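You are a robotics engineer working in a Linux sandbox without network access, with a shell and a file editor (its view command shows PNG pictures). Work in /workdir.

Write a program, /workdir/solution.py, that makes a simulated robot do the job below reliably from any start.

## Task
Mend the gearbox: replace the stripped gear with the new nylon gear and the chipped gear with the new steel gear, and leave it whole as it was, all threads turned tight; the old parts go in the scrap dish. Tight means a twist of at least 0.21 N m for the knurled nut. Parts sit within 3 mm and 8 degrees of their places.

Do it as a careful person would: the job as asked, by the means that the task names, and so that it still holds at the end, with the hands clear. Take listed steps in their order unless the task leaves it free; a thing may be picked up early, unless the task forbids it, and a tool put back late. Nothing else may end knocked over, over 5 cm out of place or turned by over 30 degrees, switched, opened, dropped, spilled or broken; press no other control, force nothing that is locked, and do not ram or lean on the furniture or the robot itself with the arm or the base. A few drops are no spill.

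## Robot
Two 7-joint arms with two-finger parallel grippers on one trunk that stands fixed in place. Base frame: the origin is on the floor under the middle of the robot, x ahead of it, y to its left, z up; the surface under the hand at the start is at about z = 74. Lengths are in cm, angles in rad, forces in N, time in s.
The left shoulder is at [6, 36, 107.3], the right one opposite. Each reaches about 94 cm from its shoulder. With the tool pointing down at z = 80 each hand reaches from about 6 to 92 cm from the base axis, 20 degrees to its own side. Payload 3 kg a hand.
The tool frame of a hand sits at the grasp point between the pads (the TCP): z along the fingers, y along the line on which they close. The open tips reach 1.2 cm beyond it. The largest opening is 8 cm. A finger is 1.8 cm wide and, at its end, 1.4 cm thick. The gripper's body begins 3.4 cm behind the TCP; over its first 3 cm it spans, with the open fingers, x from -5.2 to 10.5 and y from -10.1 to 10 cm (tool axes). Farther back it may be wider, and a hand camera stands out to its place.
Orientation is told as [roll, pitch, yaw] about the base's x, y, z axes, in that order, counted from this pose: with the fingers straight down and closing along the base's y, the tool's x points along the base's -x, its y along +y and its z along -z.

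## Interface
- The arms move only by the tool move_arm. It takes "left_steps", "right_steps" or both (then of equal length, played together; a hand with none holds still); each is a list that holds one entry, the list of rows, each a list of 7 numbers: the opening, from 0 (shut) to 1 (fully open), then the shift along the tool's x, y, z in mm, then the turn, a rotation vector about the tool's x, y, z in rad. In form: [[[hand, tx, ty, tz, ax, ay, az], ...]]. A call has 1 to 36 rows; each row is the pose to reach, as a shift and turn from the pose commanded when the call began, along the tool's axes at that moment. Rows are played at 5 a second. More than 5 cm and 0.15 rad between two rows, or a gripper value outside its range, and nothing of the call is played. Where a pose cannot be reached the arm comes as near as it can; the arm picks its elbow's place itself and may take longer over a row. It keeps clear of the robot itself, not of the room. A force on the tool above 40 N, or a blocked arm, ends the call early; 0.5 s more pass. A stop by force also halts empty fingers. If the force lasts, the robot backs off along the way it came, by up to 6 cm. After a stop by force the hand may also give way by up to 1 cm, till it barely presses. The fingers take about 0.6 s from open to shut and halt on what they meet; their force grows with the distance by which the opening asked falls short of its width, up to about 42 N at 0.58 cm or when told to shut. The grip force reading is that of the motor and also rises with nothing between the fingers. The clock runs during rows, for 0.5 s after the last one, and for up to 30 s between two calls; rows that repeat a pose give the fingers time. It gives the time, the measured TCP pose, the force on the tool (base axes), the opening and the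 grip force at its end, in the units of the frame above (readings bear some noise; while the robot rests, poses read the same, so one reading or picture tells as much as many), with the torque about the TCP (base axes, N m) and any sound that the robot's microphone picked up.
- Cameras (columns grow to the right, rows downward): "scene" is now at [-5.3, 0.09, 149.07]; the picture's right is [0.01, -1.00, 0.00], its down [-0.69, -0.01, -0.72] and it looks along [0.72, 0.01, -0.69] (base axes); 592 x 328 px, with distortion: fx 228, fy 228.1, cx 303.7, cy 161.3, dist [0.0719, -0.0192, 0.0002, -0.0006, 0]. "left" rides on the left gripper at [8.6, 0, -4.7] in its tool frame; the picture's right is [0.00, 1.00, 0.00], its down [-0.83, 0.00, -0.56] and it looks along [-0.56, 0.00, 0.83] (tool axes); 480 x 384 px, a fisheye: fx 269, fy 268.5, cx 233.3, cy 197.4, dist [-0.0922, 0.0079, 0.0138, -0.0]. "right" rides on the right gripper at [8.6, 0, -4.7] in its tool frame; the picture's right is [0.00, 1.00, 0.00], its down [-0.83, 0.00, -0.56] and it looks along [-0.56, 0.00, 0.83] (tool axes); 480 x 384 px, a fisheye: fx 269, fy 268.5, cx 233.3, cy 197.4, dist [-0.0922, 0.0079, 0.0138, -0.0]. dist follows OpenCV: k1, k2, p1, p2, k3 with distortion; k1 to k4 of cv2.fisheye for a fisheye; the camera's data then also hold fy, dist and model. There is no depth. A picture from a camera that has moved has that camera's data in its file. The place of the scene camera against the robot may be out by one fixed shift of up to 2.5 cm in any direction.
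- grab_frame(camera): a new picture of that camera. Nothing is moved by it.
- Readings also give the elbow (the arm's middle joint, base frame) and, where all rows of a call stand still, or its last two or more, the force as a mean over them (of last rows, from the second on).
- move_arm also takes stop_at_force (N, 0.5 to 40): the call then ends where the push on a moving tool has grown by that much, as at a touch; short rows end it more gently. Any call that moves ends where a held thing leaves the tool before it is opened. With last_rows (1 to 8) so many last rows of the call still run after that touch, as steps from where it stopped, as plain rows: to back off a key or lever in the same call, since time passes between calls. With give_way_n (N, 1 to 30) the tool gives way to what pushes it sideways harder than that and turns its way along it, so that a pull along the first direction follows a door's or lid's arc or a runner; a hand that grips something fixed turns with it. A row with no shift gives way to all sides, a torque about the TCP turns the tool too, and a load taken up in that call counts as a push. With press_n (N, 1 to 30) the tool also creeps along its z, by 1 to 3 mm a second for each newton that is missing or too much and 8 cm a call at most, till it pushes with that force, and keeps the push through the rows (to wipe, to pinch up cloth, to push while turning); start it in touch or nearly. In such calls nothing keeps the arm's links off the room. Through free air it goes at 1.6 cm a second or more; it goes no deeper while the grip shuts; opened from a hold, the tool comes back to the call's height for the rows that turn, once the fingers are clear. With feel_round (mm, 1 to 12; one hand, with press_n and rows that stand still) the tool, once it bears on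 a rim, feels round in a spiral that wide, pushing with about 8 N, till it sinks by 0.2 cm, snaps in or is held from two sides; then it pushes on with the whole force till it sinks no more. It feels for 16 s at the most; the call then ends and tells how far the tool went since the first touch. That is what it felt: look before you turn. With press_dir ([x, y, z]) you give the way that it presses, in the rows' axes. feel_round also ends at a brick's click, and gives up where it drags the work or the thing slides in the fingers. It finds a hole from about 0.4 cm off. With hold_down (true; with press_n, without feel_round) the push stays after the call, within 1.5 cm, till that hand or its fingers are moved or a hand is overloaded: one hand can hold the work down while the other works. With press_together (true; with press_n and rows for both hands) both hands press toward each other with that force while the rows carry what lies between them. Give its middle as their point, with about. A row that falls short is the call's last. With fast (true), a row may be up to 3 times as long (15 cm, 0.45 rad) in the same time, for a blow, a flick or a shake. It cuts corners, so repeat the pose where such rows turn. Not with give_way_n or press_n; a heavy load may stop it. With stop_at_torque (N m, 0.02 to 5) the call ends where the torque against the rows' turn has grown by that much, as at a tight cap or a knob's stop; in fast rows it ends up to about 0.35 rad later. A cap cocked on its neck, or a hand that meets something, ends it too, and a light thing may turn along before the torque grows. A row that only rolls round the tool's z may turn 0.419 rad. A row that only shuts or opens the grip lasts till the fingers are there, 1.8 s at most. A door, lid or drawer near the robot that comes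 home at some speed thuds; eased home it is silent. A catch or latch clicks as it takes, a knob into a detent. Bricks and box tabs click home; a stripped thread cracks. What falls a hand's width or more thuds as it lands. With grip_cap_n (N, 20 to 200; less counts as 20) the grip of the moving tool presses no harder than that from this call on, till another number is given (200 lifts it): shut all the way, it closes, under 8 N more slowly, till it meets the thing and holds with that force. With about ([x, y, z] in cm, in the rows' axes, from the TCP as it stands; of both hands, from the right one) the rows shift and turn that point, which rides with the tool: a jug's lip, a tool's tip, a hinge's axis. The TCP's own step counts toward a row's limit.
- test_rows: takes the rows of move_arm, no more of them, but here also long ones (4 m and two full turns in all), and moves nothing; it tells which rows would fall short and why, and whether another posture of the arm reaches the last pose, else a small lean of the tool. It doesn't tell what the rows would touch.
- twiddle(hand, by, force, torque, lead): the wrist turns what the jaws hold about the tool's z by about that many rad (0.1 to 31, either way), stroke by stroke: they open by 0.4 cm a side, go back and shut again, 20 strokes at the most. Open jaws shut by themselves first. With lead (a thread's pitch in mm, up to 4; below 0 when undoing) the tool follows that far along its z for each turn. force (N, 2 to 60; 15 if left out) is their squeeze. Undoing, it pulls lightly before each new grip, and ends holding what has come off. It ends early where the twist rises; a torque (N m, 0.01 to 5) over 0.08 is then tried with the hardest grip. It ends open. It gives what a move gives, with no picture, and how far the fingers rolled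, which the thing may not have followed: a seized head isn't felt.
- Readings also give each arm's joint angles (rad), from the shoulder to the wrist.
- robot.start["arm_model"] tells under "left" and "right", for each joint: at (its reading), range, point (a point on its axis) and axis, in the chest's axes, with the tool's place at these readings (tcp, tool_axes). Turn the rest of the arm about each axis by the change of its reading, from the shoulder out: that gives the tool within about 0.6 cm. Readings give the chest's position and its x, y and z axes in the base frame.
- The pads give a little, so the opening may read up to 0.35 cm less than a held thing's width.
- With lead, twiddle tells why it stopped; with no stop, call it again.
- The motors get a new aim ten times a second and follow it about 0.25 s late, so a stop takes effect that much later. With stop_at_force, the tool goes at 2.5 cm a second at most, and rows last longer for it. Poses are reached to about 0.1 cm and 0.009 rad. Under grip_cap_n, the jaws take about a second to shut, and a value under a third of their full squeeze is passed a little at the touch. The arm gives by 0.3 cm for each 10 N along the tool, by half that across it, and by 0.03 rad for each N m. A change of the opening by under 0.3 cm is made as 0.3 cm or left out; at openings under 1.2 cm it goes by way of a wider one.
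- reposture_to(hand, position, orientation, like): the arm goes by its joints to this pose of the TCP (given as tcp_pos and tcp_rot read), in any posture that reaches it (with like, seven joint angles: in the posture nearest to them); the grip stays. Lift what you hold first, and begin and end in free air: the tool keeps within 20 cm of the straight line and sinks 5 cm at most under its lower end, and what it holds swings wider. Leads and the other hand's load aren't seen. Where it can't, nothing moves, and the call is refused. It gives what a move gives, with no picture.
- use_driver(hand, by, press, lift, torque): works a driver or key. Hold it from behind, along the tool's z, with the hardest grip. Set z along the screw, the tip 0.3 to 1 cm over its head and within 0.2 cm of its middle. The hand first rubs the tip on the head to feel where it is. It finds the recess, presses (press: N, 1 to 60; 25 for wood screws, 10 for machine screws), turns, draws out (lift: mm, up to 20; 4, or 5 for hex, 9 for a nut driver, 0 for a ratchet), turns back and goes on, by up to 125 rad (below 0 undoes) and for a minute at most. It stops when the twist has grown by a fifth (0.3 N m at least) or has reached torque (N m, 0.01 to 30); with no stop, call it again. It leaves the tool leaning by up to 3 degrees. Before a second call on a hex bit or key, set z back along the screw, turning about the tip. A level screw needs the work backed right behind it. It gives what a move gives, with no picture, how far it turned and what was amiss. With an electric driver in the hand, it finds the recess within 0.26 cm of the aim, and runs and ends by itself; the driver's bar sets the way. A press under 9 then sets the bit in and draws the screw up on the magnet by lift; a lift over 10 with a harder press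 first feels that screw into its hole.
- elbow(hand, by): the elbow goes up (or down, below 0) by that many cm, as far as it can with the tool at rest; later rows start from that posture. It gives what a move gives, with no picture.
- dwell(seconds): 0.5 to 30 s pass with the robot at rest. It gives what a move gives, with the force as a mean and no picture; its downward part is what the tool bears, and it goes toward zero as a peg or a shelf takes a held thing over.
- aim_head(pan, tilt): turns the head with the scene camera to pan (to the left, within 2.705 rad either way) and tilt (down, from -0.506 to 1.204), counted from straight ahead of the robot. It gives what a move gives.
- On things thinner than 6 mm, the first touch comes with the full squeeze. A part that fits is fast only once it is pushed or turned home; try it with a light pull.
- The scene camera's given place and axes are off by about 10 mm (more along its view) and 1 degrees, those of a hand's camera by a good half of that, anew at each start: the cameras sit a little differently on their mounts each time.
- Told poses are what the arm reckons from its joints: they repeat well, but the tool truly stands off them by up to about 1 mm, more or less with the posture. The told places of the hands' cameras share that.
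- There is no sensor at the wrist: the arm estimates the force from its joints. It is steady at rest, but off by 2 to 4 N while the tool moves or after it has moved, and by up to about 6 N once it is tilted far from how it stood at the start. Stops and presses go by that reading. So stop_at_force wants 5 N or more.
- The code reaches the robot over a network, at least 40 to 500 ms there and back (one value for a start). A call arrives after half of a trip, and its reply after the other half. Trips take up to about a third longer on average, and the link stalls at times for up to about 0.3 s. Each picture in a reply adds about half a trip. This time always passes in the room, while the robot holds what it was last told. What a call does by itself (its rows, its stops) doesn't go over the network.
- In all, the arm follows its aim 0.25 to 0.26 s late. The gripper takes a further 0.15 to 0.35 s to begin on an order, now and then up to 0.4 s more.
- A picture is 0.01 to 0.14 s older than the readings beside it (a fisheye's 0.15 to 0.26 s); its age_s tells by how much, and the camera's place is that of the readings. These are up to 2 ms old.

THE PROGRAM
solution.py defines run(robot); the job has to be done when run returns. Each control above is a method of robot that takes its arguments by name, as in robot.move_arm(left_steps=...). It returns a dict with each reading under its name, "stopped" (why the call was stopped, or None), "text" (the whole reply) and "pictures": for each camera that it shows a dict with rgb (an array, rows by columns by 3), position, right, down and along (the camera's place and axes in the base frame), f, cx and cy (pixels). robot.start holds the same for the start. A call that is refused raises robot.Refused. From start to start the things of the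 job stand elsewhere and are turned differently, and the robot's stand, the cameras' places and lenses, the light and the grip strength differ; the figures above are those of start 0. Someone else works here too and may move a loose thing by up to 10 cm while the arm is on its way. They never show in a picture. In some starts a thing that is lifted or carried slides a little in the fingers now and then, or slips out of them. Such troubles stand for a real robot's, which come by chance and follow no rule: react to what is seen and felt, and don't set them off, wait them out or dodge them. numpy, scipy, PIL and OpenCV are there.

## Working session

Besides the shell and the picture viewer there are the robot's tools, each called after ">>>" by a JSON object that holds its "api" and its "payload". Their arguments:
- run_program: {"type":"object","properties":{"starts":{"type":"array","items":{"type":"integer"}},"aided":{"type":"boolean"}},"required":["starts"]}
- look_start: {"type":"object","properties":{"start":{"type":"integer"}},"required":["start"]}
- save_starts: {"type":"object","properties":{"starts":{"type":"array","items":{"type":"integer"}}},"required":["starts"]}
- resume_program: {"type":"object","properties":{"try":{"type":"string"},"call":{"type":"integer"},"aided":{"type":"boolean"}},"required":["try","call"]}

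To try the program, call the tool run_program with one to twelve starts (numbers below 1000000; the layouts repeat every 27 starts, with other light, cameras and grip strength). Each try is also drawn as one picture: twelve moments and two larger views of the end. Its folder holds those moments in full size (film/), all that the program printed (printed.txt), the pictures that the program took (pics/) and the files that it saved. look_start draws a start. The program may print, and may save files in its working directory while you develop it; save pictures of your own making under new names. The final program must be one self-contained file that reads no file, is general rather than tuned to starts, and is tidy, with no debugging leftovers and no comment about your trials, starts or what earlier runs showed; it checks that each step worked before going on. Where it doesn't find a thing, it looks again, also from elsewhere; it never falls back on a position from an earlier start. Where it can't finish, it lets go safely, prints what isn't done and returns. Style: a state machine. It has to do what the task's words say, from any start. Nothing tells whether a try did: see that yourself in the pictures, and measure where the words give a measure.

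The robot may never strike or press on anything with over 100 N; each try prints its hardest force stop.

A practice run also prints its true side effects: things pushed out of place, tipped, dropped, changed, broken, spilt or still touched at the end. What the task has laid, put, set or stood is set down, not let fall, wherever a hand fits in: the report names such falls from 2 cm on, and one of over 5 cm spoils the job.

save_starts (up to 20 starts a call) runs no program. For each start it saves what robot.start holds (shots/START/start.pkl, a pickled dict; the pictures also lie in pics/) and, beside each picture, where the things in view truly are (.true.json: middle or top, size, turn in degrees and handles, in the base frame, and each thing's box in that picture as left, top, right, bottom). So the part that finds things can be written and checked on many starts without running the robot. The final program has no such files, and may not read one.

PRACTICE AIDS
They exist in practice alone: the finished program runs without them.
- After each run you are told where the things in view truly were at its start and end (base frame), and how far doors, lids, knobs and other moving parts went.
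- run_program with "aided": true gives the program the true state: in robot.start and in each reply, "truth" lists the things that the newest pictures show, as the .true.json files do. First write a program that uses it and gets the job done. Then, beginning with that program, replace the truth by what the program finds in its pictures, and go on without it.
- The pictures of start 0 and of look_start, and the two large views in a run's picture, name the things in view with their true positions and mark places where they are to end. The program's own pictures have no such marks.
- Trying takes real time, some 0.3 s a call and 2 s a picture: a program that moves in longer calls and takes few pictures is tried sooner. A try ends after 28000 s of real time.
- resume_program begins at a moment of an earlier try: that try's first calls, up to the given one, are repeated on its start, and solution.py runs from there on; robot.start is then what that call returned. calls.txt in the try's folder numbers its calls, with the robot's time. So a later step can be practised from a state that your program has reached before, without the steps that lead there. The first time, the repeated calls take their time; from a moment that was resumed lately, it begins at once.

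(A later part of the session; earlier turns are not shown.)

View /tmp/m.png

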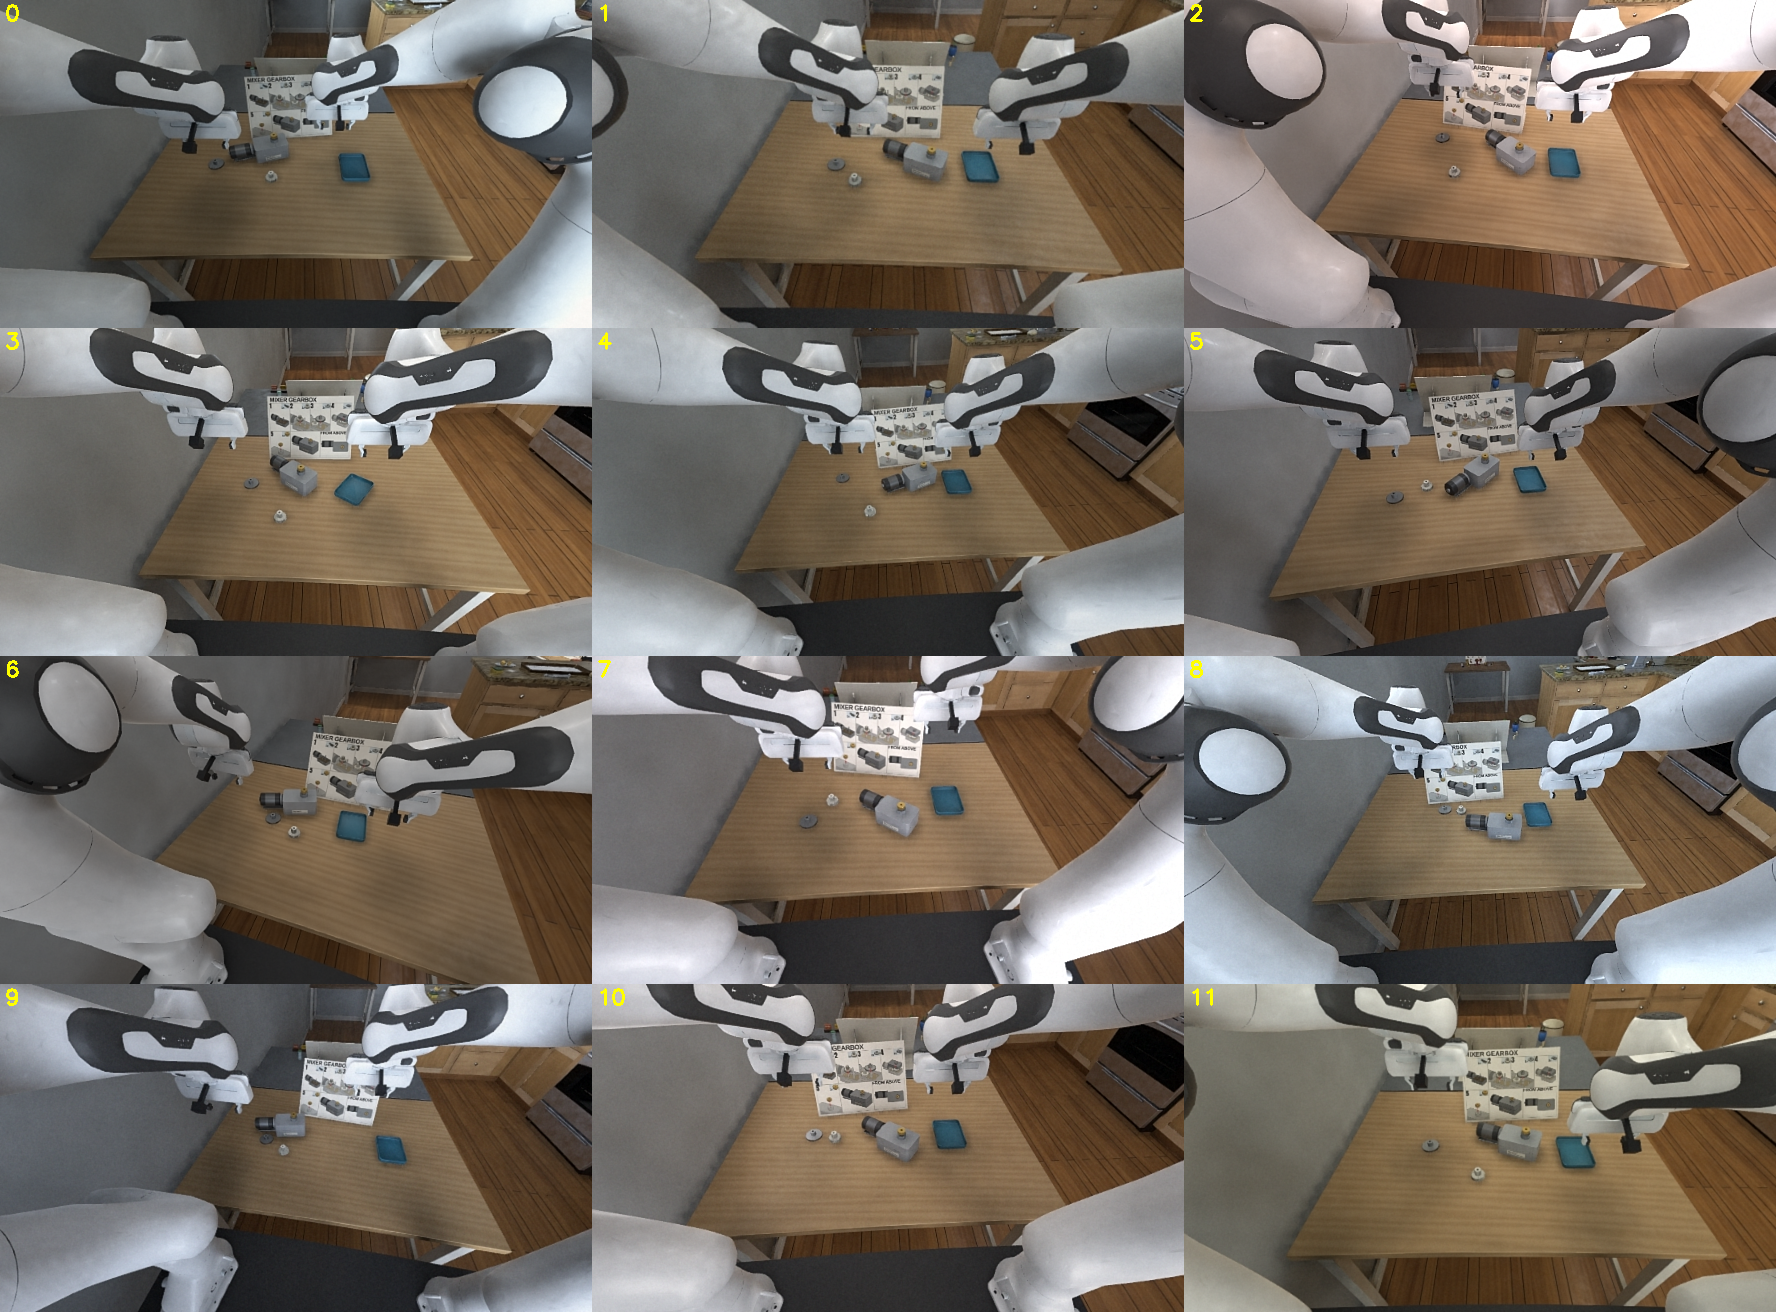

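```bash
cd /workdir; grep -h -o '{"name": "leaflet"[^}]*}' shots/{2,7,8,9}/pics/*.true.json
cat > lib.py <<'E'
import numpy as np, cv2, pickle
from scipy.spatial.transform import Rotation as Rot
R0=np.diag([-1.,1,-1])
def rpy2R(r): return Rot.from_euler('xyz',r).as_matrix()@R0
def R2rpy(R): return Rot.from_matrix(R@R0).as_euler('xyz')
def down(yaw=0,pitch=0,roll=0): return Rot.from_euler('xyz',[roll,pitch,yaw]).as_matrix()@R0
class Bot:
    def __init__(s,robot):
        s.r=robot; s.last=robot.start; s.n=0
        s.p={h:np.array(robot.start[h+'_tcp_pos'],float) for h in('left','right')}
        s.R={h:rpy2R(robot.start[h+'_tcp_rot']) for h in('left','right')}
        s.g={h:min(1,robot.start[h+'_finger_gap']/8) for h in('left','right')}
        s.truth={}; s.upd(robot.start)
    def upd(s,res):
        if 'left_tcp_pos' in res: s.last=res
        t=res.get('truth')
        if t:
            for x in (t['things'] if isinstance(t,dict) else t): s.truth[x['name']]=x
        return res
    def pos(s,h): return np.array(s.last[h+'_tcp_pos'],float)
    def rot(s,h): return rpy2R(s.last[h+'_tcp_rot'])
    def sync(s,h): s.p[h]=s.pos(h); s.R[h]=s.rot(h)
    def move(s,h,p=None,R=None,g=None,step=3.0,astep=0.12,hold=0,say=True,**kw):
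        p=s.p[h].copy() if p is None else np.array(p,float); R=s.R[h] if R is None else R; g=s.g[h] if g is None else g
        d=s.R[h].T@(p-s.p[h]); w=Rot.from_matrix(s.R[h].T@R).as_rotvec()
        n=max(1,int(np.ceil(max(np.linalg.norm(d)/step,np.linalg.norm(w)/astep))))
        n=min(n,36-hold)
        rows=[[g,*(d*10*k/n),*(w*k/n)] for k in range(1,n+1)]
        rows+= [rows[-1]]*hold
        rows=[[float(x) for x in r] for r in rows]
        res=s.upd(s.r.move_arm(**{h+'_steps':[rows]},**kw))
        s.p[h]=p;s.R[h]=R;s.g[h]=g
        if res['stopped'] or any(k in kw for k in('press_n','give_way_n')): s.sync(h)
        if say: s.say(h,res,p)
        return res
    def say(s,h,res,p=None):
        print(h,'t',res['clock'],'want',None if p is None else np.round(p,2),'at',res[h+'_tcp_pos'],res[h+'_tcp_rot'],'F',res[h+'_ft_force'],'T',res[h+'_ft_torque'],'gap',res[h+'_finger_gap'],res[h+'_finger_force'],'stop',res['stopped'],res.get('sound',''))
    def grab(s,c,name=None):
        res=s.upd(s.r.grab_frame(camera=c)); pic=res['pictures'][c]
        pic=dict(pic); pic['truth']=res.get('truth')
        if c!='scene': pic['tcp']=s.pos(c); pic['R']=s.rot(c); pic['gap']=s.last[c+'_finger_gap']
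        if name: pickle.dump(pic,open(name+'.pkl','wb')); cv2.imwrite(name+'.png',pic['rgb'][:,:,::-1])
        return pic
    def look(s,h,target,dist,yaw=0,pitch=0,**kw):
        R=down(yaw,pitch)
        along=R@np.array([-.5634,0,.8262]); cam=np.array(target)-along*dist
        return s.move(h,cam-R@np.array([8.6,0,-4.7]),R,**kw)
E
cat > solution.py <<'E'
import sys,os
sys.path.insert(0,'/workdir')
from lib import *
def run(robot):
    print(os.getcwd())
    b=Bot(robot)
    print(robot.start['truth'])
    L=np.array([95,3,86.])
    if 'leaflet' in b.truth: L=np.array(b.truth['leaflet']['centre'])
    print(L)
    r=b.look('right',L,30,0,-0.6); print(r['text']); print(r.keys(), r['pictures'].keys())
    b.grab('right','leaf0')
    for i,(dy,dz) in enumerate([(8,5),(-8,5),(-8,-3),(8,-3)]):
        b.look('right',L+[dz*.4,dy,dz],19,0,-0.5)
        b.grab('right',f'leaf{i+1}')
    b.move('right',[55,-25,105],down())
    n=np.array(b.truth['knurled nut']['centre'])
    for i,yaw in enumerate([-0.8,0,0.8]):
        b.look('right',n-[0,0,3],22,yaw)
        b.grab('right',f'box{i}')
    b.move('right',[55,-25,105],down())
    for nm in ['nylon gear','steel gear']:
        n=np.array(b.truth[nm]['centre'])
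        b.move('left',[n[0]-5,n[1],100],down())
        b.look('left',n,15,0)
        b.grab('left',nm[:5]+'0')
        b.look('left',n,15,0,-0.35)
        b.grab('left',nm[:5]+'1')
        b.move('left',[n[0]-5,n[1],100],down())
E
```

```text
{"name": "leaflet", "centre": [99.1, 14.2, 87.3], "size": [42.0, 19.3, 26.5], "yaw": -97.0, "tilt": 0, "foot_top_z": [74.0, 100.5], "box": [64, 219, 304, 388]}
{"name": "leaflet", "centre": [99.1, 14.2, 87.3], "size": [42.0, 19.3, 26.5], "yaw": -97.0, "tilt": 0, "foot_top_z": [74.0, 100.5], "box": [257, 239, 450, 402]}
{"name": "leaflet", "centre": [99.1, 14.2, 87.3], "size": [42.0, 19.3, 26.5], "yaw": -97.0, "tilt": 0, "foot_top_z": [74.0, 100.5], "box": [258, 63, 347, 134]}
{"name": "leaflet", "centre": [92.5, 1.2, 87.3], "size": [42.0, 19.3, 26.5], "yaw": -99.0, "tilt": 0, "foot_top_z": [74.0, 100.5], "box": [45, 246, 251, 403]}
{"name": "leaflet", "centre": [92.5, 1.2, 87.3], "size": [42.0, 19.3, 26.5], "yaw": -99.0, "tilt": 0, "foot_top_z": [74.0, 100.5], "box": [228, 198, 450, 388]}
{"name": "leaflet", "centre": [92.5, 1.2, 87.3], "size": [42.0, 19.3, 26.5], "yaw": -99.0, "tilt": 0, "foot_top_z": [74.0, 100.5], "box": [239, 46, 332, 121]}
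{"name": "leaflet", "centre": [96.9, 8.9, 87.3], "size": [42.0, 19.3, 26.5], "yaw": -87.0, "tilt": 0, "foot_top_z": [74.0, 100.5], "box": [51, 216, 323, 393]}
{"name": "leaflet", "centre": [96.9, 8.9, 87.3], "size": [42.0, 19.3, 26.5], "yaw": -87.0, "tilt": 0, "foot_top_z": [74.0, 100.5], "box": [299, 246, 486, 391]}
{"name": "leaflet", "centre": [96.9, 8.9, 87.3], "size": [42.0, 19.3, 26.5], "yaw": -87.0, "tilt": 0, "foot_top_z": [74.0, 100.5], "box": [240, 84, 320, 148]}
{"name": "leaflet", "centre": [91.7, -1.4, 87.3], "size": [42.0, 19.3, 26.5], "yaw": -96.0, "tilt": 0, "foot_top_z": [74.0, 100.5], "box": [11, 250, 184, 385]}
{"name": "leaflet", "centre": [91.7, -1.4, 87.3], "size": [42.0, 19.3, 26.5], "yaw": -96.0, "tilt": 0, "foot_top_z": [74.0, 100.5], "box": [150, 216, 395, 378]}
{"name": "leaflet", "centre": [91.7, -1.4, 87.3], "size": [42.0, 19.3, 26.5], "yaw": -96.0, "tilt": 0, "foot_top_z": [74.0, 100.5], "box": [299, 73, 380, 142]}
```

>>> {"api": "run_program", "payload": {"starts": [7], "aided": true}}

```text
start 7: the program ran to its end; ended at 38 s after 30 calls; force stops 0; side effects: none; picture: runs/004_start7/film.png
truly, at the start (base frame, cm): gear case middle [56.1, -1.0, 79.6], turned -124.0 degrees; nylon gear middle [65.2, 21.7, 75.9], turned -61.0 degrees; steel gear middle [54.3, 30.0, 75.4], turned -102.0 degrees; gearbox cover middle [52.5, -5.5, 81.2], turned -124.0 degrees; knurled nut middle [51.2, -6.9, 84.7], turned -124.0 degrees; scrap top [63.0, -28.0, 74.4], turned -90.0 degrees; scrap dish middle [63.0, -28.0, 75.1], turned -90.0 degrees; leaflet middle [92.5, 1.2, 87.3], turned -99.0 degrees
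truly, at the end (base frame, cm): gear case middle [56.1, -1.0, 79.6], turned -124.0 degrees; nylon gear middle [65.2, 21.7, 75.9], turned -61.0 degrees; steel gear middle [54.3, 30.0, 75.4], turned -102.0 degrees; gearbox cover middle [52.5, -5.5, 81.2], turned -124.0 degrees; knurled nut middle [51.2, -6.9, 84.7], turned -124.0 degrees; scrap top [63.0, -28.0, 74.4], turned -90.0 degrees; scrap dish middle [63.0, -28.0, 75.1], turned -90.0 degrees
3, 100.36] [0.002, -0.531, -0.002] F [-0.6, 2.0, -1.6] T [0.02, -0.2, 0.06] gap 7.99 0.1 stop None 
right t 6.7 want [ 87.38  -6.8  100.94] at [83.44, -9.15, 100.34] [0.002, -0.529, -0.002] F [-0.1, 3.4, -1.9] T [-0.24, 0.01, 0.03] gap 7.99 0.0 stop None 
right t 8.1 want [84.18 -6.8  92.94] at [80.5, -9.22, 92.33] [0.0, -0.532, -0.002] F [0.0, 2.9, 1.1] T [-0.05, 0.09, 0.18] gap 7.99 0.0 stop None 
right t 10.1 want [84.18  9.2  92.94] at [80.52, 6.72, 92.29] [-0.002, -0.529, -0.003] F [-0.9, 0.1, -1.1] T [0.09, -0.1, 0.14] gap 7.99 0.0 stop None 
right t 15.0 want [ 55. -25. 105.] at [51.08, -27.33, 103.43] [0.002, -0.033, 0.0] F [-1.3, 1.4, 0.1] T [-0.13, -0.17, 0.03] gap 7.99 0.0 stop None 
right t 18.0 want [48.56 -4.18 95.18] at [44.85, -6.66, 93.43] [0.021, -0.021, -0.803] F [-1.0, 2.8, 0.2] T [-0.2, -0.12, 0.02] gap 7.99 0.0 stop None 
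right t 20.2 want [47.41 -6.9  95.18] at [43.74, -9.37, 93.43] [0.0, -0.028, 0.002] F [0.2, 2.6, 0.7] T [-0.15, 0.1, 0.07] gap 7.99 0.2 stop None 
right t 22.4 want [48.56 -9.62 95.18] at [44.87, -12.08, 93.4] [-0.019, -0.019, 0.799] F [-1.2, 4.1, -2.3] T [-0.3, -0.03, 0.12] gap 7.99 0.0 stop None 
right t 24.7 want [ 55. -25. 105.] at [51.02, -27.48, 103.46] [-0.002, -0.035, -0.004] F [-1.4, 1.6, -1.6] T [-0.06, -0.04, 0.09] gap 7.99 0.0 stop None 
left t 26.3 want [ 60.2  21.7 100. ] at [60.28, 21.72, 100.0] [0.0, 0.002, 0.0] F [0.2, 0.0, 0.6] T [-0.28, 0.11, 0.02] gap 7.99 0.1 stop None 
left t 28.1 want [65.35 21.7  83.59] at [65.38, 21.67, 83.6] [0.0, 0.002, -0.002] F [-0.6, -0.4, 0.1] T [-0.19, -0.03, 0.07] gap 7.99 0.1 stop None 
left t 29.4 want [62.7  21.7  83.18] at [62.7, 21.7, 83.15] [-0.004, -0.349, 0.005] F [-0.7, 1.7, 0.4] T [-0.15, 0.06, 0.06] gap 7.99 0.2 stop None 
left t 31.4 want [ 60.2  21.7 100. ] at [60.14, 21.72, 100.04] [0.002, 0.0, 0.002] F [0.9, 1.0, 0.2] T [-0.16, 0.17, -0.03] gap 7.99 0.0 stop None 
left t 33.0 want [ 49.3  30.  100. ] at [49.21, 30.07, 99.95] [0.002, -0.002, 0.002] F [0.2, 0.1, -0.2] T [0.02, 0.02, -0.09] gap 7.99 0.0 stop None 
left t 34.9 want [54.45 30.   83.09] at [54.47, 30.0, 83.08] [0.004, 0.002, 0.002] F [0.2, 0.2, 0.4] T [-0.28, 0.19, 0.0] gap 7.99 0.2 stop None 
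left t 36.2 want [51.8  30.   82.68] at [51.75, 30.08, 82.64] [-0.002, -0.352, 0.002] F [0.1, 0.5, -0.6] T [-0.01, 0.04, 0.02] gap 7.99 0.2 stop None 
left t 38.2 want [ 49.3  30.  100. ] at [49.19, 30.08, 99.99] [-0.004, -0.005, 0.002] F [-0.2, 0.1, -0.5] T [-0.08, 0.05, -0.04] gap 7.99 0.0 stop None
```

```bash
cd /workdir; ls runs/004_start7 runs/004_start7/pics | head -80; head -c 3500 runs/004_start7/printed.txt; cat runs/004_start7/calls.txt | cut -c1-200 | head -8
```

```text
runs/004_start7:
box0.pkl
box0.png
box1.pkl
box1.png
box2.pkl
box2.png
calls.txt
film
film.png
leaf0.pkl
leaf0.png
leaf1.pkl
leaf1.png
leaf2.pkl
leaf2.png
leaf3.pkl
leaf3.png
leaf4.pkl
leaf4.png
nylon0.pkl
nylon0.png
nylon1.pkl
nylon1.png
pics
printed.txt
solution.py
steel0.pkl
steel0.png
steel1.pkl
steel1.png

runs/004_start7/pics:
000_left.json
000_left.png
000_right.json
000_right.png
000_scene.json
000_scene.png
002_right.json
002_right.png
004_right.json
004_right.png
007_right.json
007_right.png
009_right.json
009_right.png
011_right.json
011_right.png
015_right.json
015_right.png
018_right.json
018_right.png
020_right.json
020_right.png
025_left.json
025_left.png
027_left.json
027_left.png
032_left.json
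032_left.png
034_left.json
034_left.png
/workdir/runs/004_start7
[{'name': 'gear case', 'centre': [56.1, -1.0, 79.6], 'size': [26.7, 10.6, 11.1], 'yaw': -124.0, 'tilt': 0, 'foot_top_z': [74.0, 85.1]}, {'name': 'nylon gear', 'centre': [65.2, 21.7, 75.9], 'size': [4.8, 4.8, 3.8], 'yaw': -61.0, 'tilt': 0, 'foot_top_z': [74.0, 77.8]}, {'name': 'steel gear', 'centre': [54.3, 30.0, 75.4], 'size': [6.7, 6.7, 2.8], 'yaw': -102.0, 'tilt': 0, 'foot_top_z': [74.0, 76.8]}, {'name': 'gearbox cover', 'centre': [52.5, -5.5, 81.2], 'size': [15.2, 9.6, 5.2], 'yaw': -124.0, 'tilt': 0, 'foot_top_z': [78.6, 83.8]}, {'name': 'knurled nut', 'centre': [51.2, -6.9, 84.7], 'size': [3.0, 3.0, 1.9], 'yaw': -124.0, 'tilt': 0, 'foot_top_z': [83.8, 85.7]}, {'name': 'scrap', 'top': [63.0, -28.0, 74.4], 'size': [11.4, 15.4], 'yaw': -90.0}, {'name': 'scrap dish', 'centre': [63.0, -28.0, 75.1], 'size': [12.0, 16.0, 2.2], 'yaw': -90.0, 'tilt': 0, 'foot_top_z': [74.0, 76.2]}, {'name': 'leaflet', 'centre': [92.5, 1.2, 87.3], 'size': [42.0, 19.3, 26.5], 'yaw': -99.0, 'tilt': 0, 'foot_top_z': [74.0, 100.5]}]
[92.5  1.2 87.3]
right t 2.5 want [74.31  1.2  99.19] at [74.31, 1.27, 99.17] [0.004, -0.601, 0.002] F [-0.5, 4.0, -2.8] T [-0.21, -0.43, -0.09] gap 7.99 0.0 stop None 
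clock: 2.5
left_tcp_pos: [48.85, 19.8, 105.95]
left_tcp_rot: [0.0, 0.0, 0.0]
left_ft_force: [1.1, 1.1, 0.9]
left_ft_torque: [-0.15, 0.14, -0.04]
left_finger_gap: 7.99
left_finger_force: 0.0
left_joint angles: [0.206, -0.257, 0.15, 2.381, 0.045, 1.016, 0.326]
left_elbow: [5.59, 34.79, 139.91]
right_tcp_pos: [74.31, 1.27, 99.17]
right_tcp_rot: [0.004, -0.601, 0.002]
right_ft_force: [-0.5, 4.0, -2.8]
right_ft_torque: [-0.21, -0.43, -0.09]
right_finger_gap: 7.99
right_finger_force: 0.0
right_joint angles: [0.548, 0.588, -0.038, 1.602, -0.581, 0.485, 0.972]
right_elbow: [27.0, -23.6, 129.02]
right joints allow a turn about the tool's z of: [1.571, -4.887]
chest position: [0.0, 0.02, 107.3]
chest axes: [[1.0, 0.0001, 0.0], [-0.0001, 1.0, -0.0001], [0.0, 0.0001, 1.0]]
head pan, tilt: [-0.056, 0.848]
dict_keys(['stopped', 'text', 'clock', 'left_tcp_pos', 'left_tcp_rot', 'left_ft_force', 'left_ft_torque', 'left_finger_gap', 'left_finger_force', 'left_joint angles', 'left_elbow', 'right_tcp_pos', 'right_tcp_rot', 'right_ft_force', 'right_ft_torque', 'right_finger_gap', 'right_finger_force', 'right_joint angles', 'right_elbow', "right joints allow a turn about the tool's z of", 'chest position', 'chest axes', 'head pan, tilt', 'truth', 'pictures']) dict_keys([])
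right t 4.6 want [ 87.38   9.2  100.94] at [83.43, 6.83, 100.36] [0.002, -0.531, -0.002] F [-0.6, 2.0, -1.6] T [0.02, -0.2, 0.06] gap 7.99 0.1 stop None 
right t 6.7 want [ 87.38  -6.8  100.94] at [83.44, -9.15, 100.34] [0.002, -0.529, -0.002] F [-0.1, 3.4, -1.9] T [-0.24, 0.01, 0.03] gap 7.99 0.0 stop None 
right t 8.1 want [84.18 -6.8  92.94] at [80.5, -9.22, 92.33] [0.0, -0.532, -0.002] F [0.0, 2.9, 1.1] T [-0.05, 0.09, 0.18] gap 7.99 0.0 stop None 
right t 10.1 want [84.18  9.2  92.94] at [80.52, 6.72, 92.29] [-0.002, -0.529, -0.003] F [-0.9, 0.1, -1.1] T [0.09, -0.1, 0.14] gap 7.99 0.0 stop None 
right t 15.0 want [ 55. -25. 105.] at [51.08, -27.33, 103.43] [0.002, -0.033, 0.0] F [-1.3, 1.4, 0.1] T [-0.13, -0.17, 0.03] gap 7.99 0.0 stop None 
right t 18.0 want [48.56 -4.18 95.18] at [44.85, -6.66, 93.43] [0.021, -0.021, -0.803] F [-1.0, 2.8, 0.2] T [-0.2, -0.12, 0.02] gap 7.99 0.0 stop None 
right t 20.2 want [47.41 -6.9  95.18] at [43.74, -9.37, 93.43] [0.0, -0.028, 0.002] F [0.2, 2.6, 0.7] 1 2.5 s move_arm
2 2.7 s grab_frame
3 4.6 s move_arm
4 4.7 s grab_frame
5 6.7 s move_arm
6 6.8 s grab_frame
7 8.1 s move_arm
8 8.2 s grab_frame
```

```bash
cd /workdir; cat > tile.py <<'E'
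import sys,cv2,numpy as np
# tile.py out scale ncol rot files...
out,sc,n,rot=sys.argv[1],float(sys.argv[2]),int(sys.argv[3]),int(sys.argv[4])
ims=[]
for f in sys.argv[5:]:
    im=cv2.imread(f)
    if rot: im=im[::-1,::-1].copy()
    im=cv2.resize(im,None,fx=sc,fy=sc,interpolation=cv2.INTER_CUBIC)
    cv2.putText(im,'/'.join(f.split('/')[-2:])[-32:],(5,18),0,0.5,(0,255,255),1)
    ims.append(im)
H=max(i.shape[0] for i in ims);W=max(i.shape[1] for i in ims)
ims=[cv2.copyMakeBorder(i,0,H-i.shape[0],0,W-i.shape[1],0) for i in ims]
while len(ims)%n: ims.append(ims[0]*0)
cv2.imwrite(out,np.vstack([np.hstack(ims[i:i+n]) for i in range(0,len(ims),n)]))
E
d=runs/004_start7; python3 tile.py /tmp/a.png 2 2 1 $d/leaf{1,2,4,3}.png;  python3 tile.py /tmp/b.png 3 1 1 $d/leaf0.png; python3 tile.py /tmp/c.png 1.3 3 1 $d/box?.png $d/nylon?.png $d/steel?.png
```

```text
(no output)
```

View /tmp/a.png

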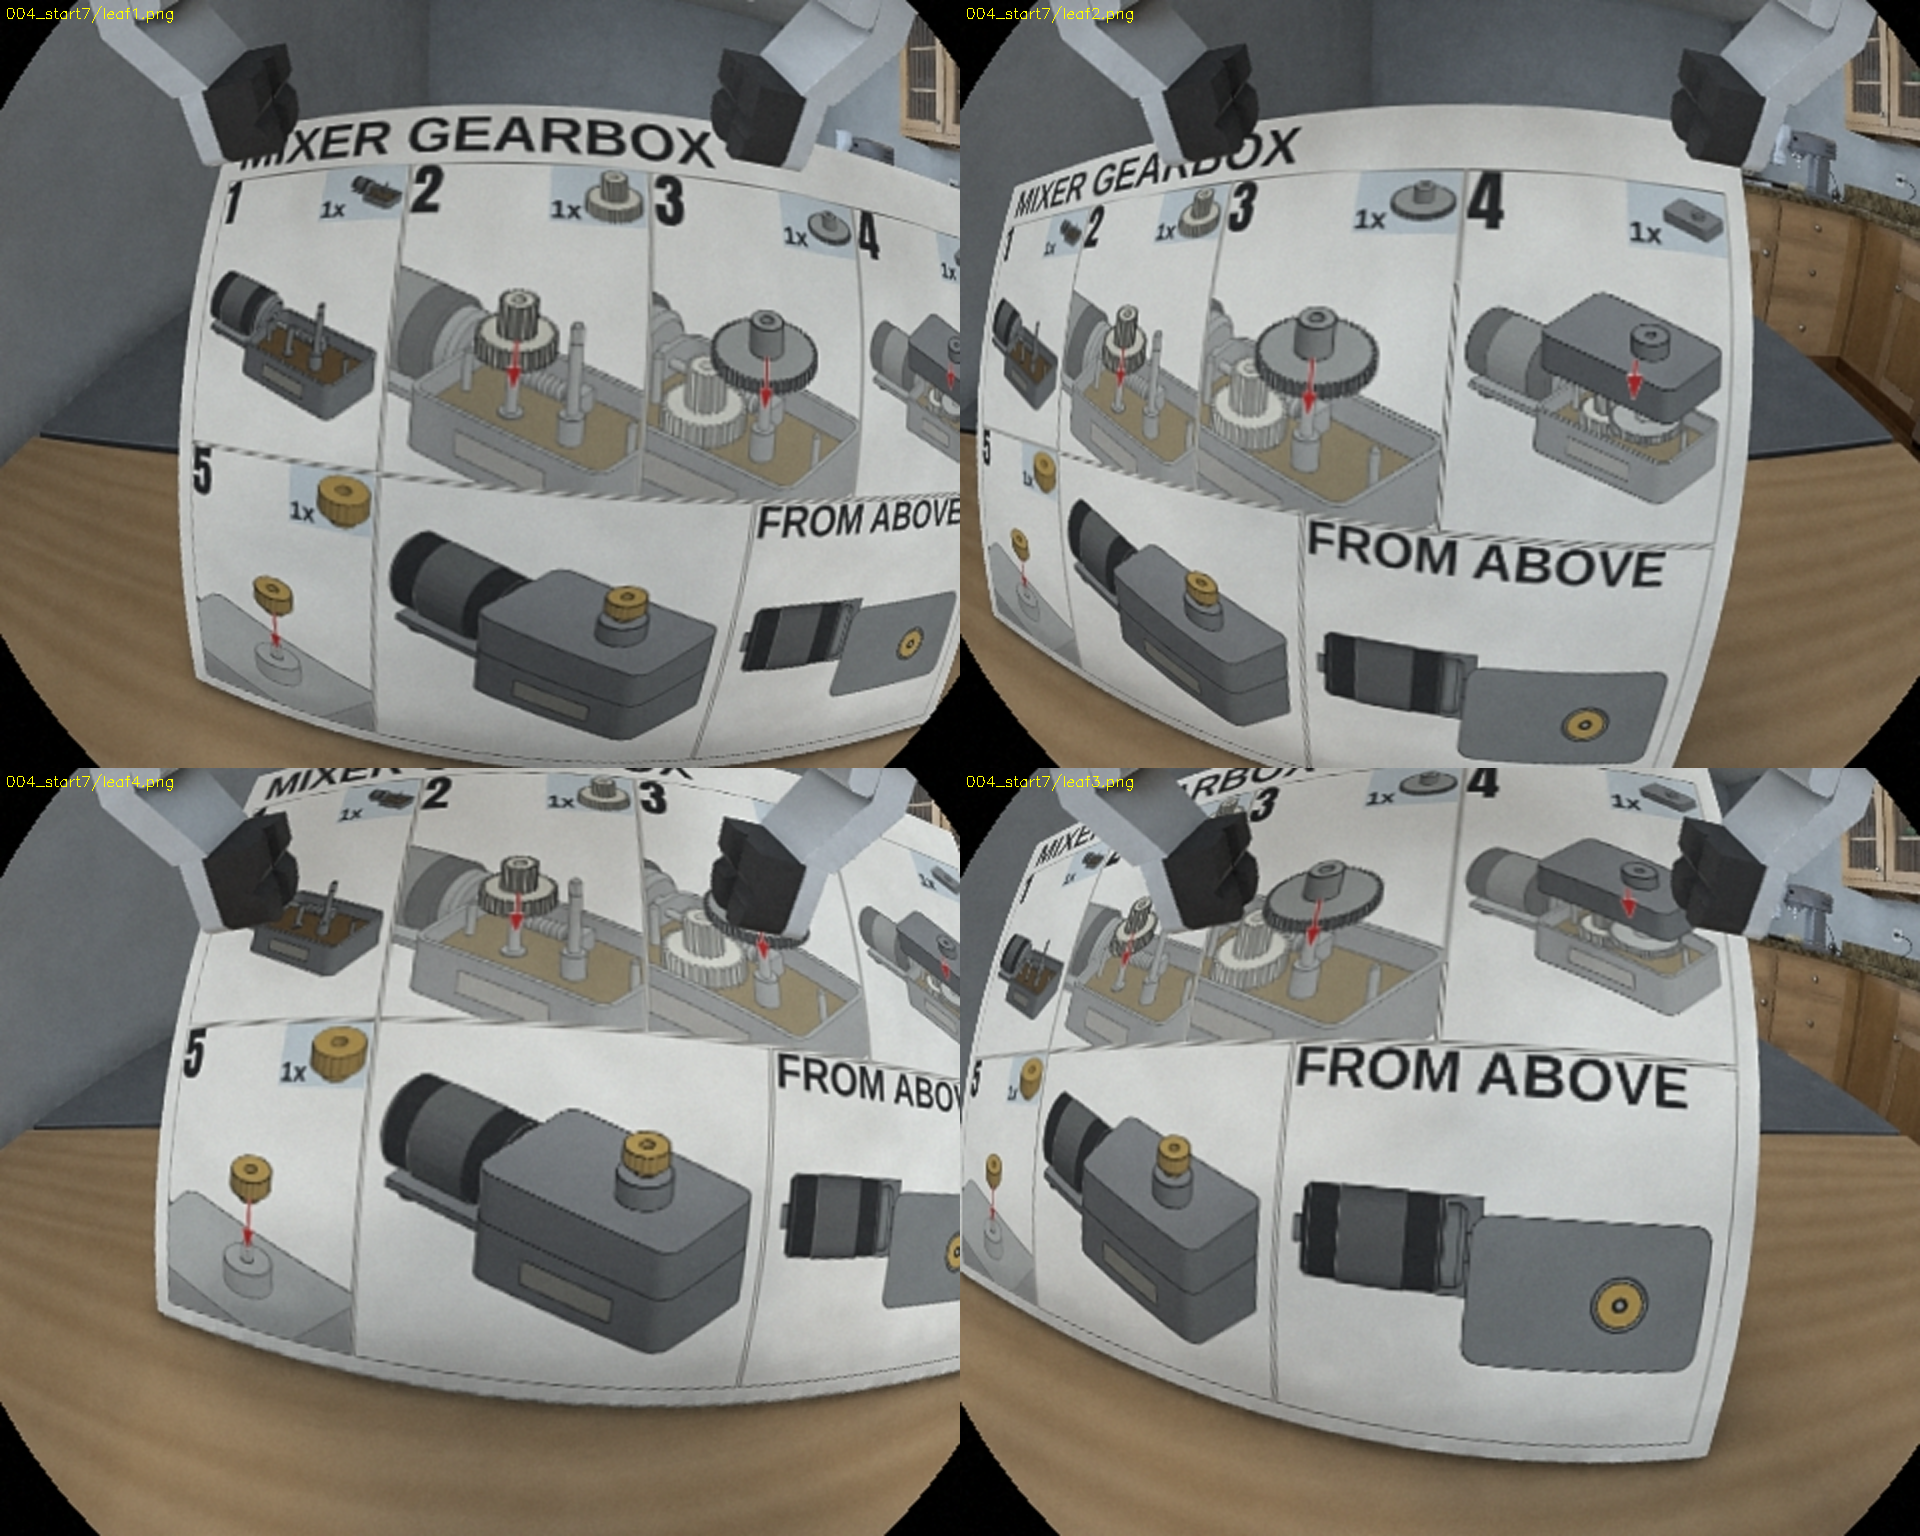

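View /tmp/c.png

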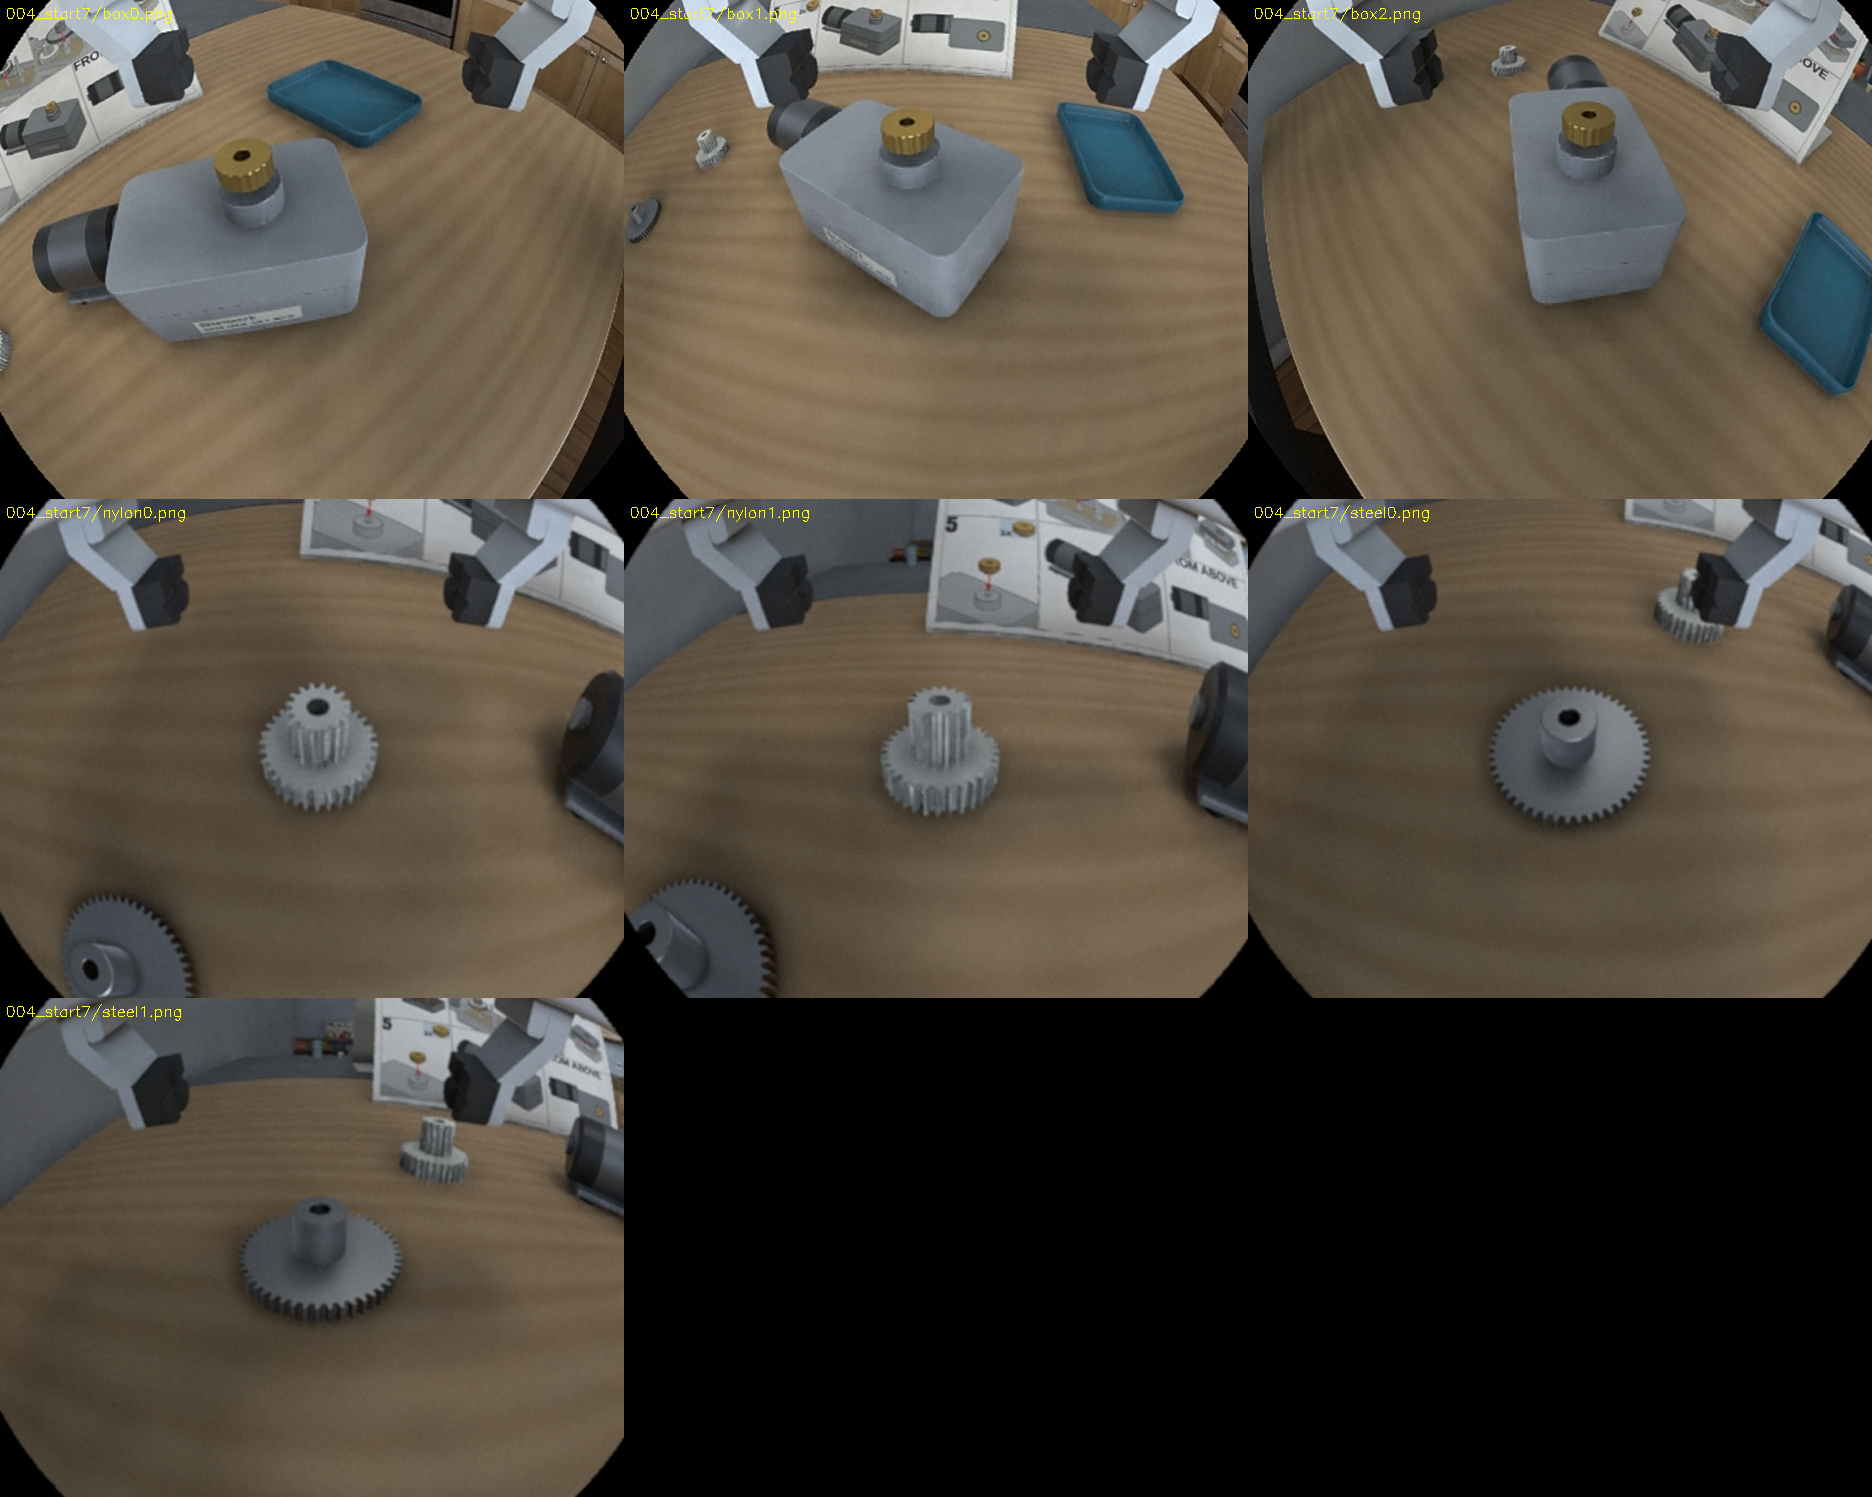

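```bash
cd /workdir; python3 - <<'E'
s=open('lib.py').read()
s=s.replace("if res['stopped'] or any(k in kw for k in('press_n','give_way_n')): s.sync(h)","if res['stopped'] or any(k in kw for k in('press_n','give_way_n')) or np.linalg.norm(s.pos(h)-p)>0.8: s.sync(h)")
s+='''
def short(res):
    return '|'.join(l for l in res['text'].split('\\n') if not l.startswith(('left_','right_','chest','head')))
'''
open('lib.py','w').write(s)
E
cat > solution.py <<'E'
import sys,os
sys.path.insert(0,'/workdir')
from lib import *
def run(robot):
    b=Bot(robot); h='right'
    n=np.array(b.truth['knurled nut']['centre'])
    b.move(h,[n[0],n[1],95],down(0),g=0.6)
    b.grab(h,'a0')
    b.move(h,[n[0],n[1],85.3],step=2,stop_at_force=10)
    b.grab(h,'a1')
    for i in range(3):
        r=b.upd(robot.twiddle(hand=h,by=-8,force=30,lead=-1.25)); b.say(h,r); print(short(r))
        b.grab(h,f'a2{i}'); print(b.truth['knurled nut'],b.truth['gear case'])
        if r[h+'_finger_force']>5: break
E
```

```text
(no output)
```

>>> {"api": "run_program", "payload": {"starts": [7], "aided": true}}

```text
start 7: the program ran to its end; ended at 140 s after 10 calls; force stops 0; side effects: none; picture: runs/005_start7/film.png
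truly, at the start (base frame, cm): gear case middle [56.1, -1.0, 79.6], turned -124.0 degrees; nylon gear middle [65.2, 21.7, 75.9], turned -61.0 degrees; steel gear middle [54.3, 30.0, 75.4], turned -102.0 degrees; gearbox cover middle [52.5, -5.5, 81.2], turned -124.0 degrees; knurled nut middle [51.2, -6.9, 84.7], turned -124.0 degrees; scrap top [63.0, -28.0, 74.4], turned -90.0 degrees; scrap dish middle [63.0, -28.0, 75.1], turned -90.0 degrees; leaflet middle [92.5, 1.2, 87.3], turned -99.0 degrees
truly, at the end (base frame, cm): gear case middle [56.1, -1.0, 79.6], turned -124.0 degrees; nylon gear middle [65.2, 21.7, 75.9], turned -61.0 degrees; steel gear middle [54.3, 30.0, 75.4], turned -102.0 degrees; gearbox cover middle [52.5, -5.5, 81.2], turned -124.0 degrees; knurled nut middle [51.2, -6.9, 85.2], turned 165.0 degrees; scrap top [63.0, -28.0, 74.4], turned -90.0 degrees; scrap dish middle [63.0, -28.0, 75.1], turned -90.0 degrees; leaflet middle [92.5, 1.2, 87.3], turned -99.0 degrees
right t 2.2 want [51.2 -6.9 95. ] at [51.22, -6.87, 94.99] [-0.001, -0.002, 0.0] F [-1.0, 1.2, 0.0] T [-0.14, 0.08, 0.1] gap 4.8 0.0 stop None 
right t 6.9 want [51.2 -6.9 85.3] at [51.21, -6.93, 85.28] [0.0, 0.0, 0.0] F [-0.3, 2.1, -0.1] T [-0.21, 0.09, 0.22] gap 4.8 0.1 stop None 
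right t 53.5 want None at [51.23, -6.97, 85.44] [0.007, -0.003, 1.693] F [0.2, 1.2, -0.9] T [-0.11, -0.04, 0.15] gap 4.55 0.0 stop None 
clock: 53.5|fingers rolled: -7.994|strokes: 5
{'name': 'knurled nut', 'centre': [51.2, -6.9, 84.9], 'size': [3.0, 3.0, 1.9], 'yaw': -27.0, 'tilt': 0, 'foot_top_z': [83.9, 85.8]} {'name': 'gear case', 'centre': [56.1, -1.0, 79.6], 'size': [26.7, 10.6, 11.1], 'yaw': -124.0, 'tilt': 0, 'foot_top_z': [74.0, 85.1]}
right t 92.2 want None at [51.21, -6.96, 85.58] [0.004, -0.009, -2.866] F [0.2, 1.5, -1.2] T [-0.11, 0.03, 0.09] gap 4.54 0.1 stop None 
clock: 92.2|fingers rolled: -7.994|strokes: 4
{'name': 'knurled nut', 'centre': [51.2, -6.9, 85.1], 'size': [3.0, 3.0, 1.9], 'yaw': 70.0, 'tilt': 0, 'foot_top_z': [84.1, 86.0]} {'name': 'gear case', 'centre': [56.1, -1.0, 79.6], 'size': [26.7, 10.6, 11.1], 'yaw': -124.0, 'tilt': 0, 'foot_top_z': [74.0, 85.1]}
right t 139.7 want None at [51.24, -6.96, 85.79] [0.016, -0.005, 1.997] F [0.0, 2.0, 1.4] T [-0.14, -0.04, 0.02] gap 4.52 0.0 stop None 
clock: 139.7|fingers rolled: -7.994|strokes: 4
{'name': 'knurled nut', 'centre': [51.2, -6.9, 85.2], 'size': [3.0, 3.0, 1.9], 'yaw': 165.0, 'tilt': 0, 'foot_top_z': [84.3, 86.2]} {'name': 'gear case', 'centre': [56.1, -1.0, 79.6], 'size': [26.7, 10.6, 11.1], 'yaw': -124.0, 'tilt': 0, 'foot_top_z': [74.0, 85.1]}
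```

```bash
cd /workdir; cat runs/005_start7/calls.txt; cat > solution.py <<'E'
import sys,os
sys.path.insert(0,'/workdir')
from lib import *
def run(robot):
    b=Bot(robot); h='right'
    for i in range(3):
        r=b.upd(robot.twiddle(hand=h,by=-20,force=30,lead=-1.25)); b.say(h,r); print(short(r))
        b.grab(h,f'a2{i}'); print(b.truth['knurled nut'],b.truth['gear case'])
        if r[h+'_finger_force']>5: break
E
```

```text
1 2.2 s move_arm
2 2.3 s grab_frame
3 6.9 s move_arm
4 7.0 s grab_frame
5 53.5 s twiddle
6 53.7 s grab_frame
7 92.2 s twiddle
8 92.2 s grab_frame
9 139.7 s twiddle
10 139.8 s grab_frame
```

>>> {"api": "resume_program", "payload": {"try": "runs/005_start7", "call": 10, "aided": true}}

```text
start 7: the program ran to its end; ended at 226 s after 4 calls; force stops 0; side effects: gb nut is still touched; picture: runs/006_start7/film.png
truly, at the start (base frame, cm): gear case middle [56.1, -1.0, 79.6], turned -124.0 degrees; nylon gear middle [65.2, 21.7, 75.9], turned -61.0 degrees; steel gear middle [54.3, 30.0, 75.4], turned -102.0 degrees; gearbox cover middle [52.5, -5.5, 81.2], turned -124.0 degrees; knurled nut middle [51.2, -6.9, 84.7], turned -124.0 degrees; scrap top [63.0, -28.0, 74.4], turned -90.0 degrees; scrap dish middle [63.0, -28.0, 75.1], turned -90.0 degrees; leaflet middle [92.5, 1.2, 87.3], turned -99.0 degrees
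truly, at the end (base frame, cm): gear case middle [56.1, -1.0, 79.6], turned -124.0 degrees; nylon gear middle [65.2, 21.7, 75.9], turned -61.0 degrees; steel gear middle [54.3, 30.0, 75.4], turned -102.0 degrees; gearbox cover middle [52.5, -5.5, 81.2], turned -124.0 degrees; knurled nut middle [51.2, -7.0, 86.0], turned 120.0 degrees; scrap top [63.0, -28.0, 74.4], turned -90.0 degrees; scrap dish middle [63.0, -28.0, 75.1], turned -90.0 degrees; leaflet middle [92.5, 1.2, 87.3], turned -99.0 degrees
right t 208.1 want None at [51.23, -6.93, 86.18] [-0.01, -0.005, -1.66] F [-0.5, 1.6, 1.1] T [-0.18, -0.12, 0.12] gap 4.56 0.0 stop None 
clock: 208.1|fingers rolled: -15.184|strokes: 6
{'name': 'knurled nut', 'centre': [51.2, -6.9, 85.5], 'size': [3.0, 3.0, 1.9], 'yaw': -50.0, 'tilt': 0, 'foot_top_z': [84.5, 86.4]} {'name': 'gear case', 'centre': [56.1, -1.0, 79.6], 'size': [26.7, 10.6, 11.1], 'yaw': -124.0, 'tilt': 0, 'foot_top_z': [74.0, 85.1]}
right t 225.9 want None at [51.21, -6.97, 86.63] [-0.007, -0.003, -1.836] F [-0.8, 3.3, -0.1] T [-0.37, -0.04, -0.1] gap 2.87 28.3 stop it has come off its thread and is still held 
clock: 225.9|fingers rolled: -2.967|strokes: 2|stopped: it has come off its thread and is still held
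{'name': 'knurled nut', 'centre': [51.2, -7.0, 86.0], 'size': [3.0, 3.0, 1.9], 'yaw': 120.0, 'tilt': 1, 'foot_top_z': [85.0, 87.0]} {'name': 'gear case', 'centre': [56.1, -1.0, 79.6], 'size': [26.7, 10.6, 11.1], 'yaw': -124.0, 'tilt': 0, 'foot_top_z': [74.0, 85.1]}
```

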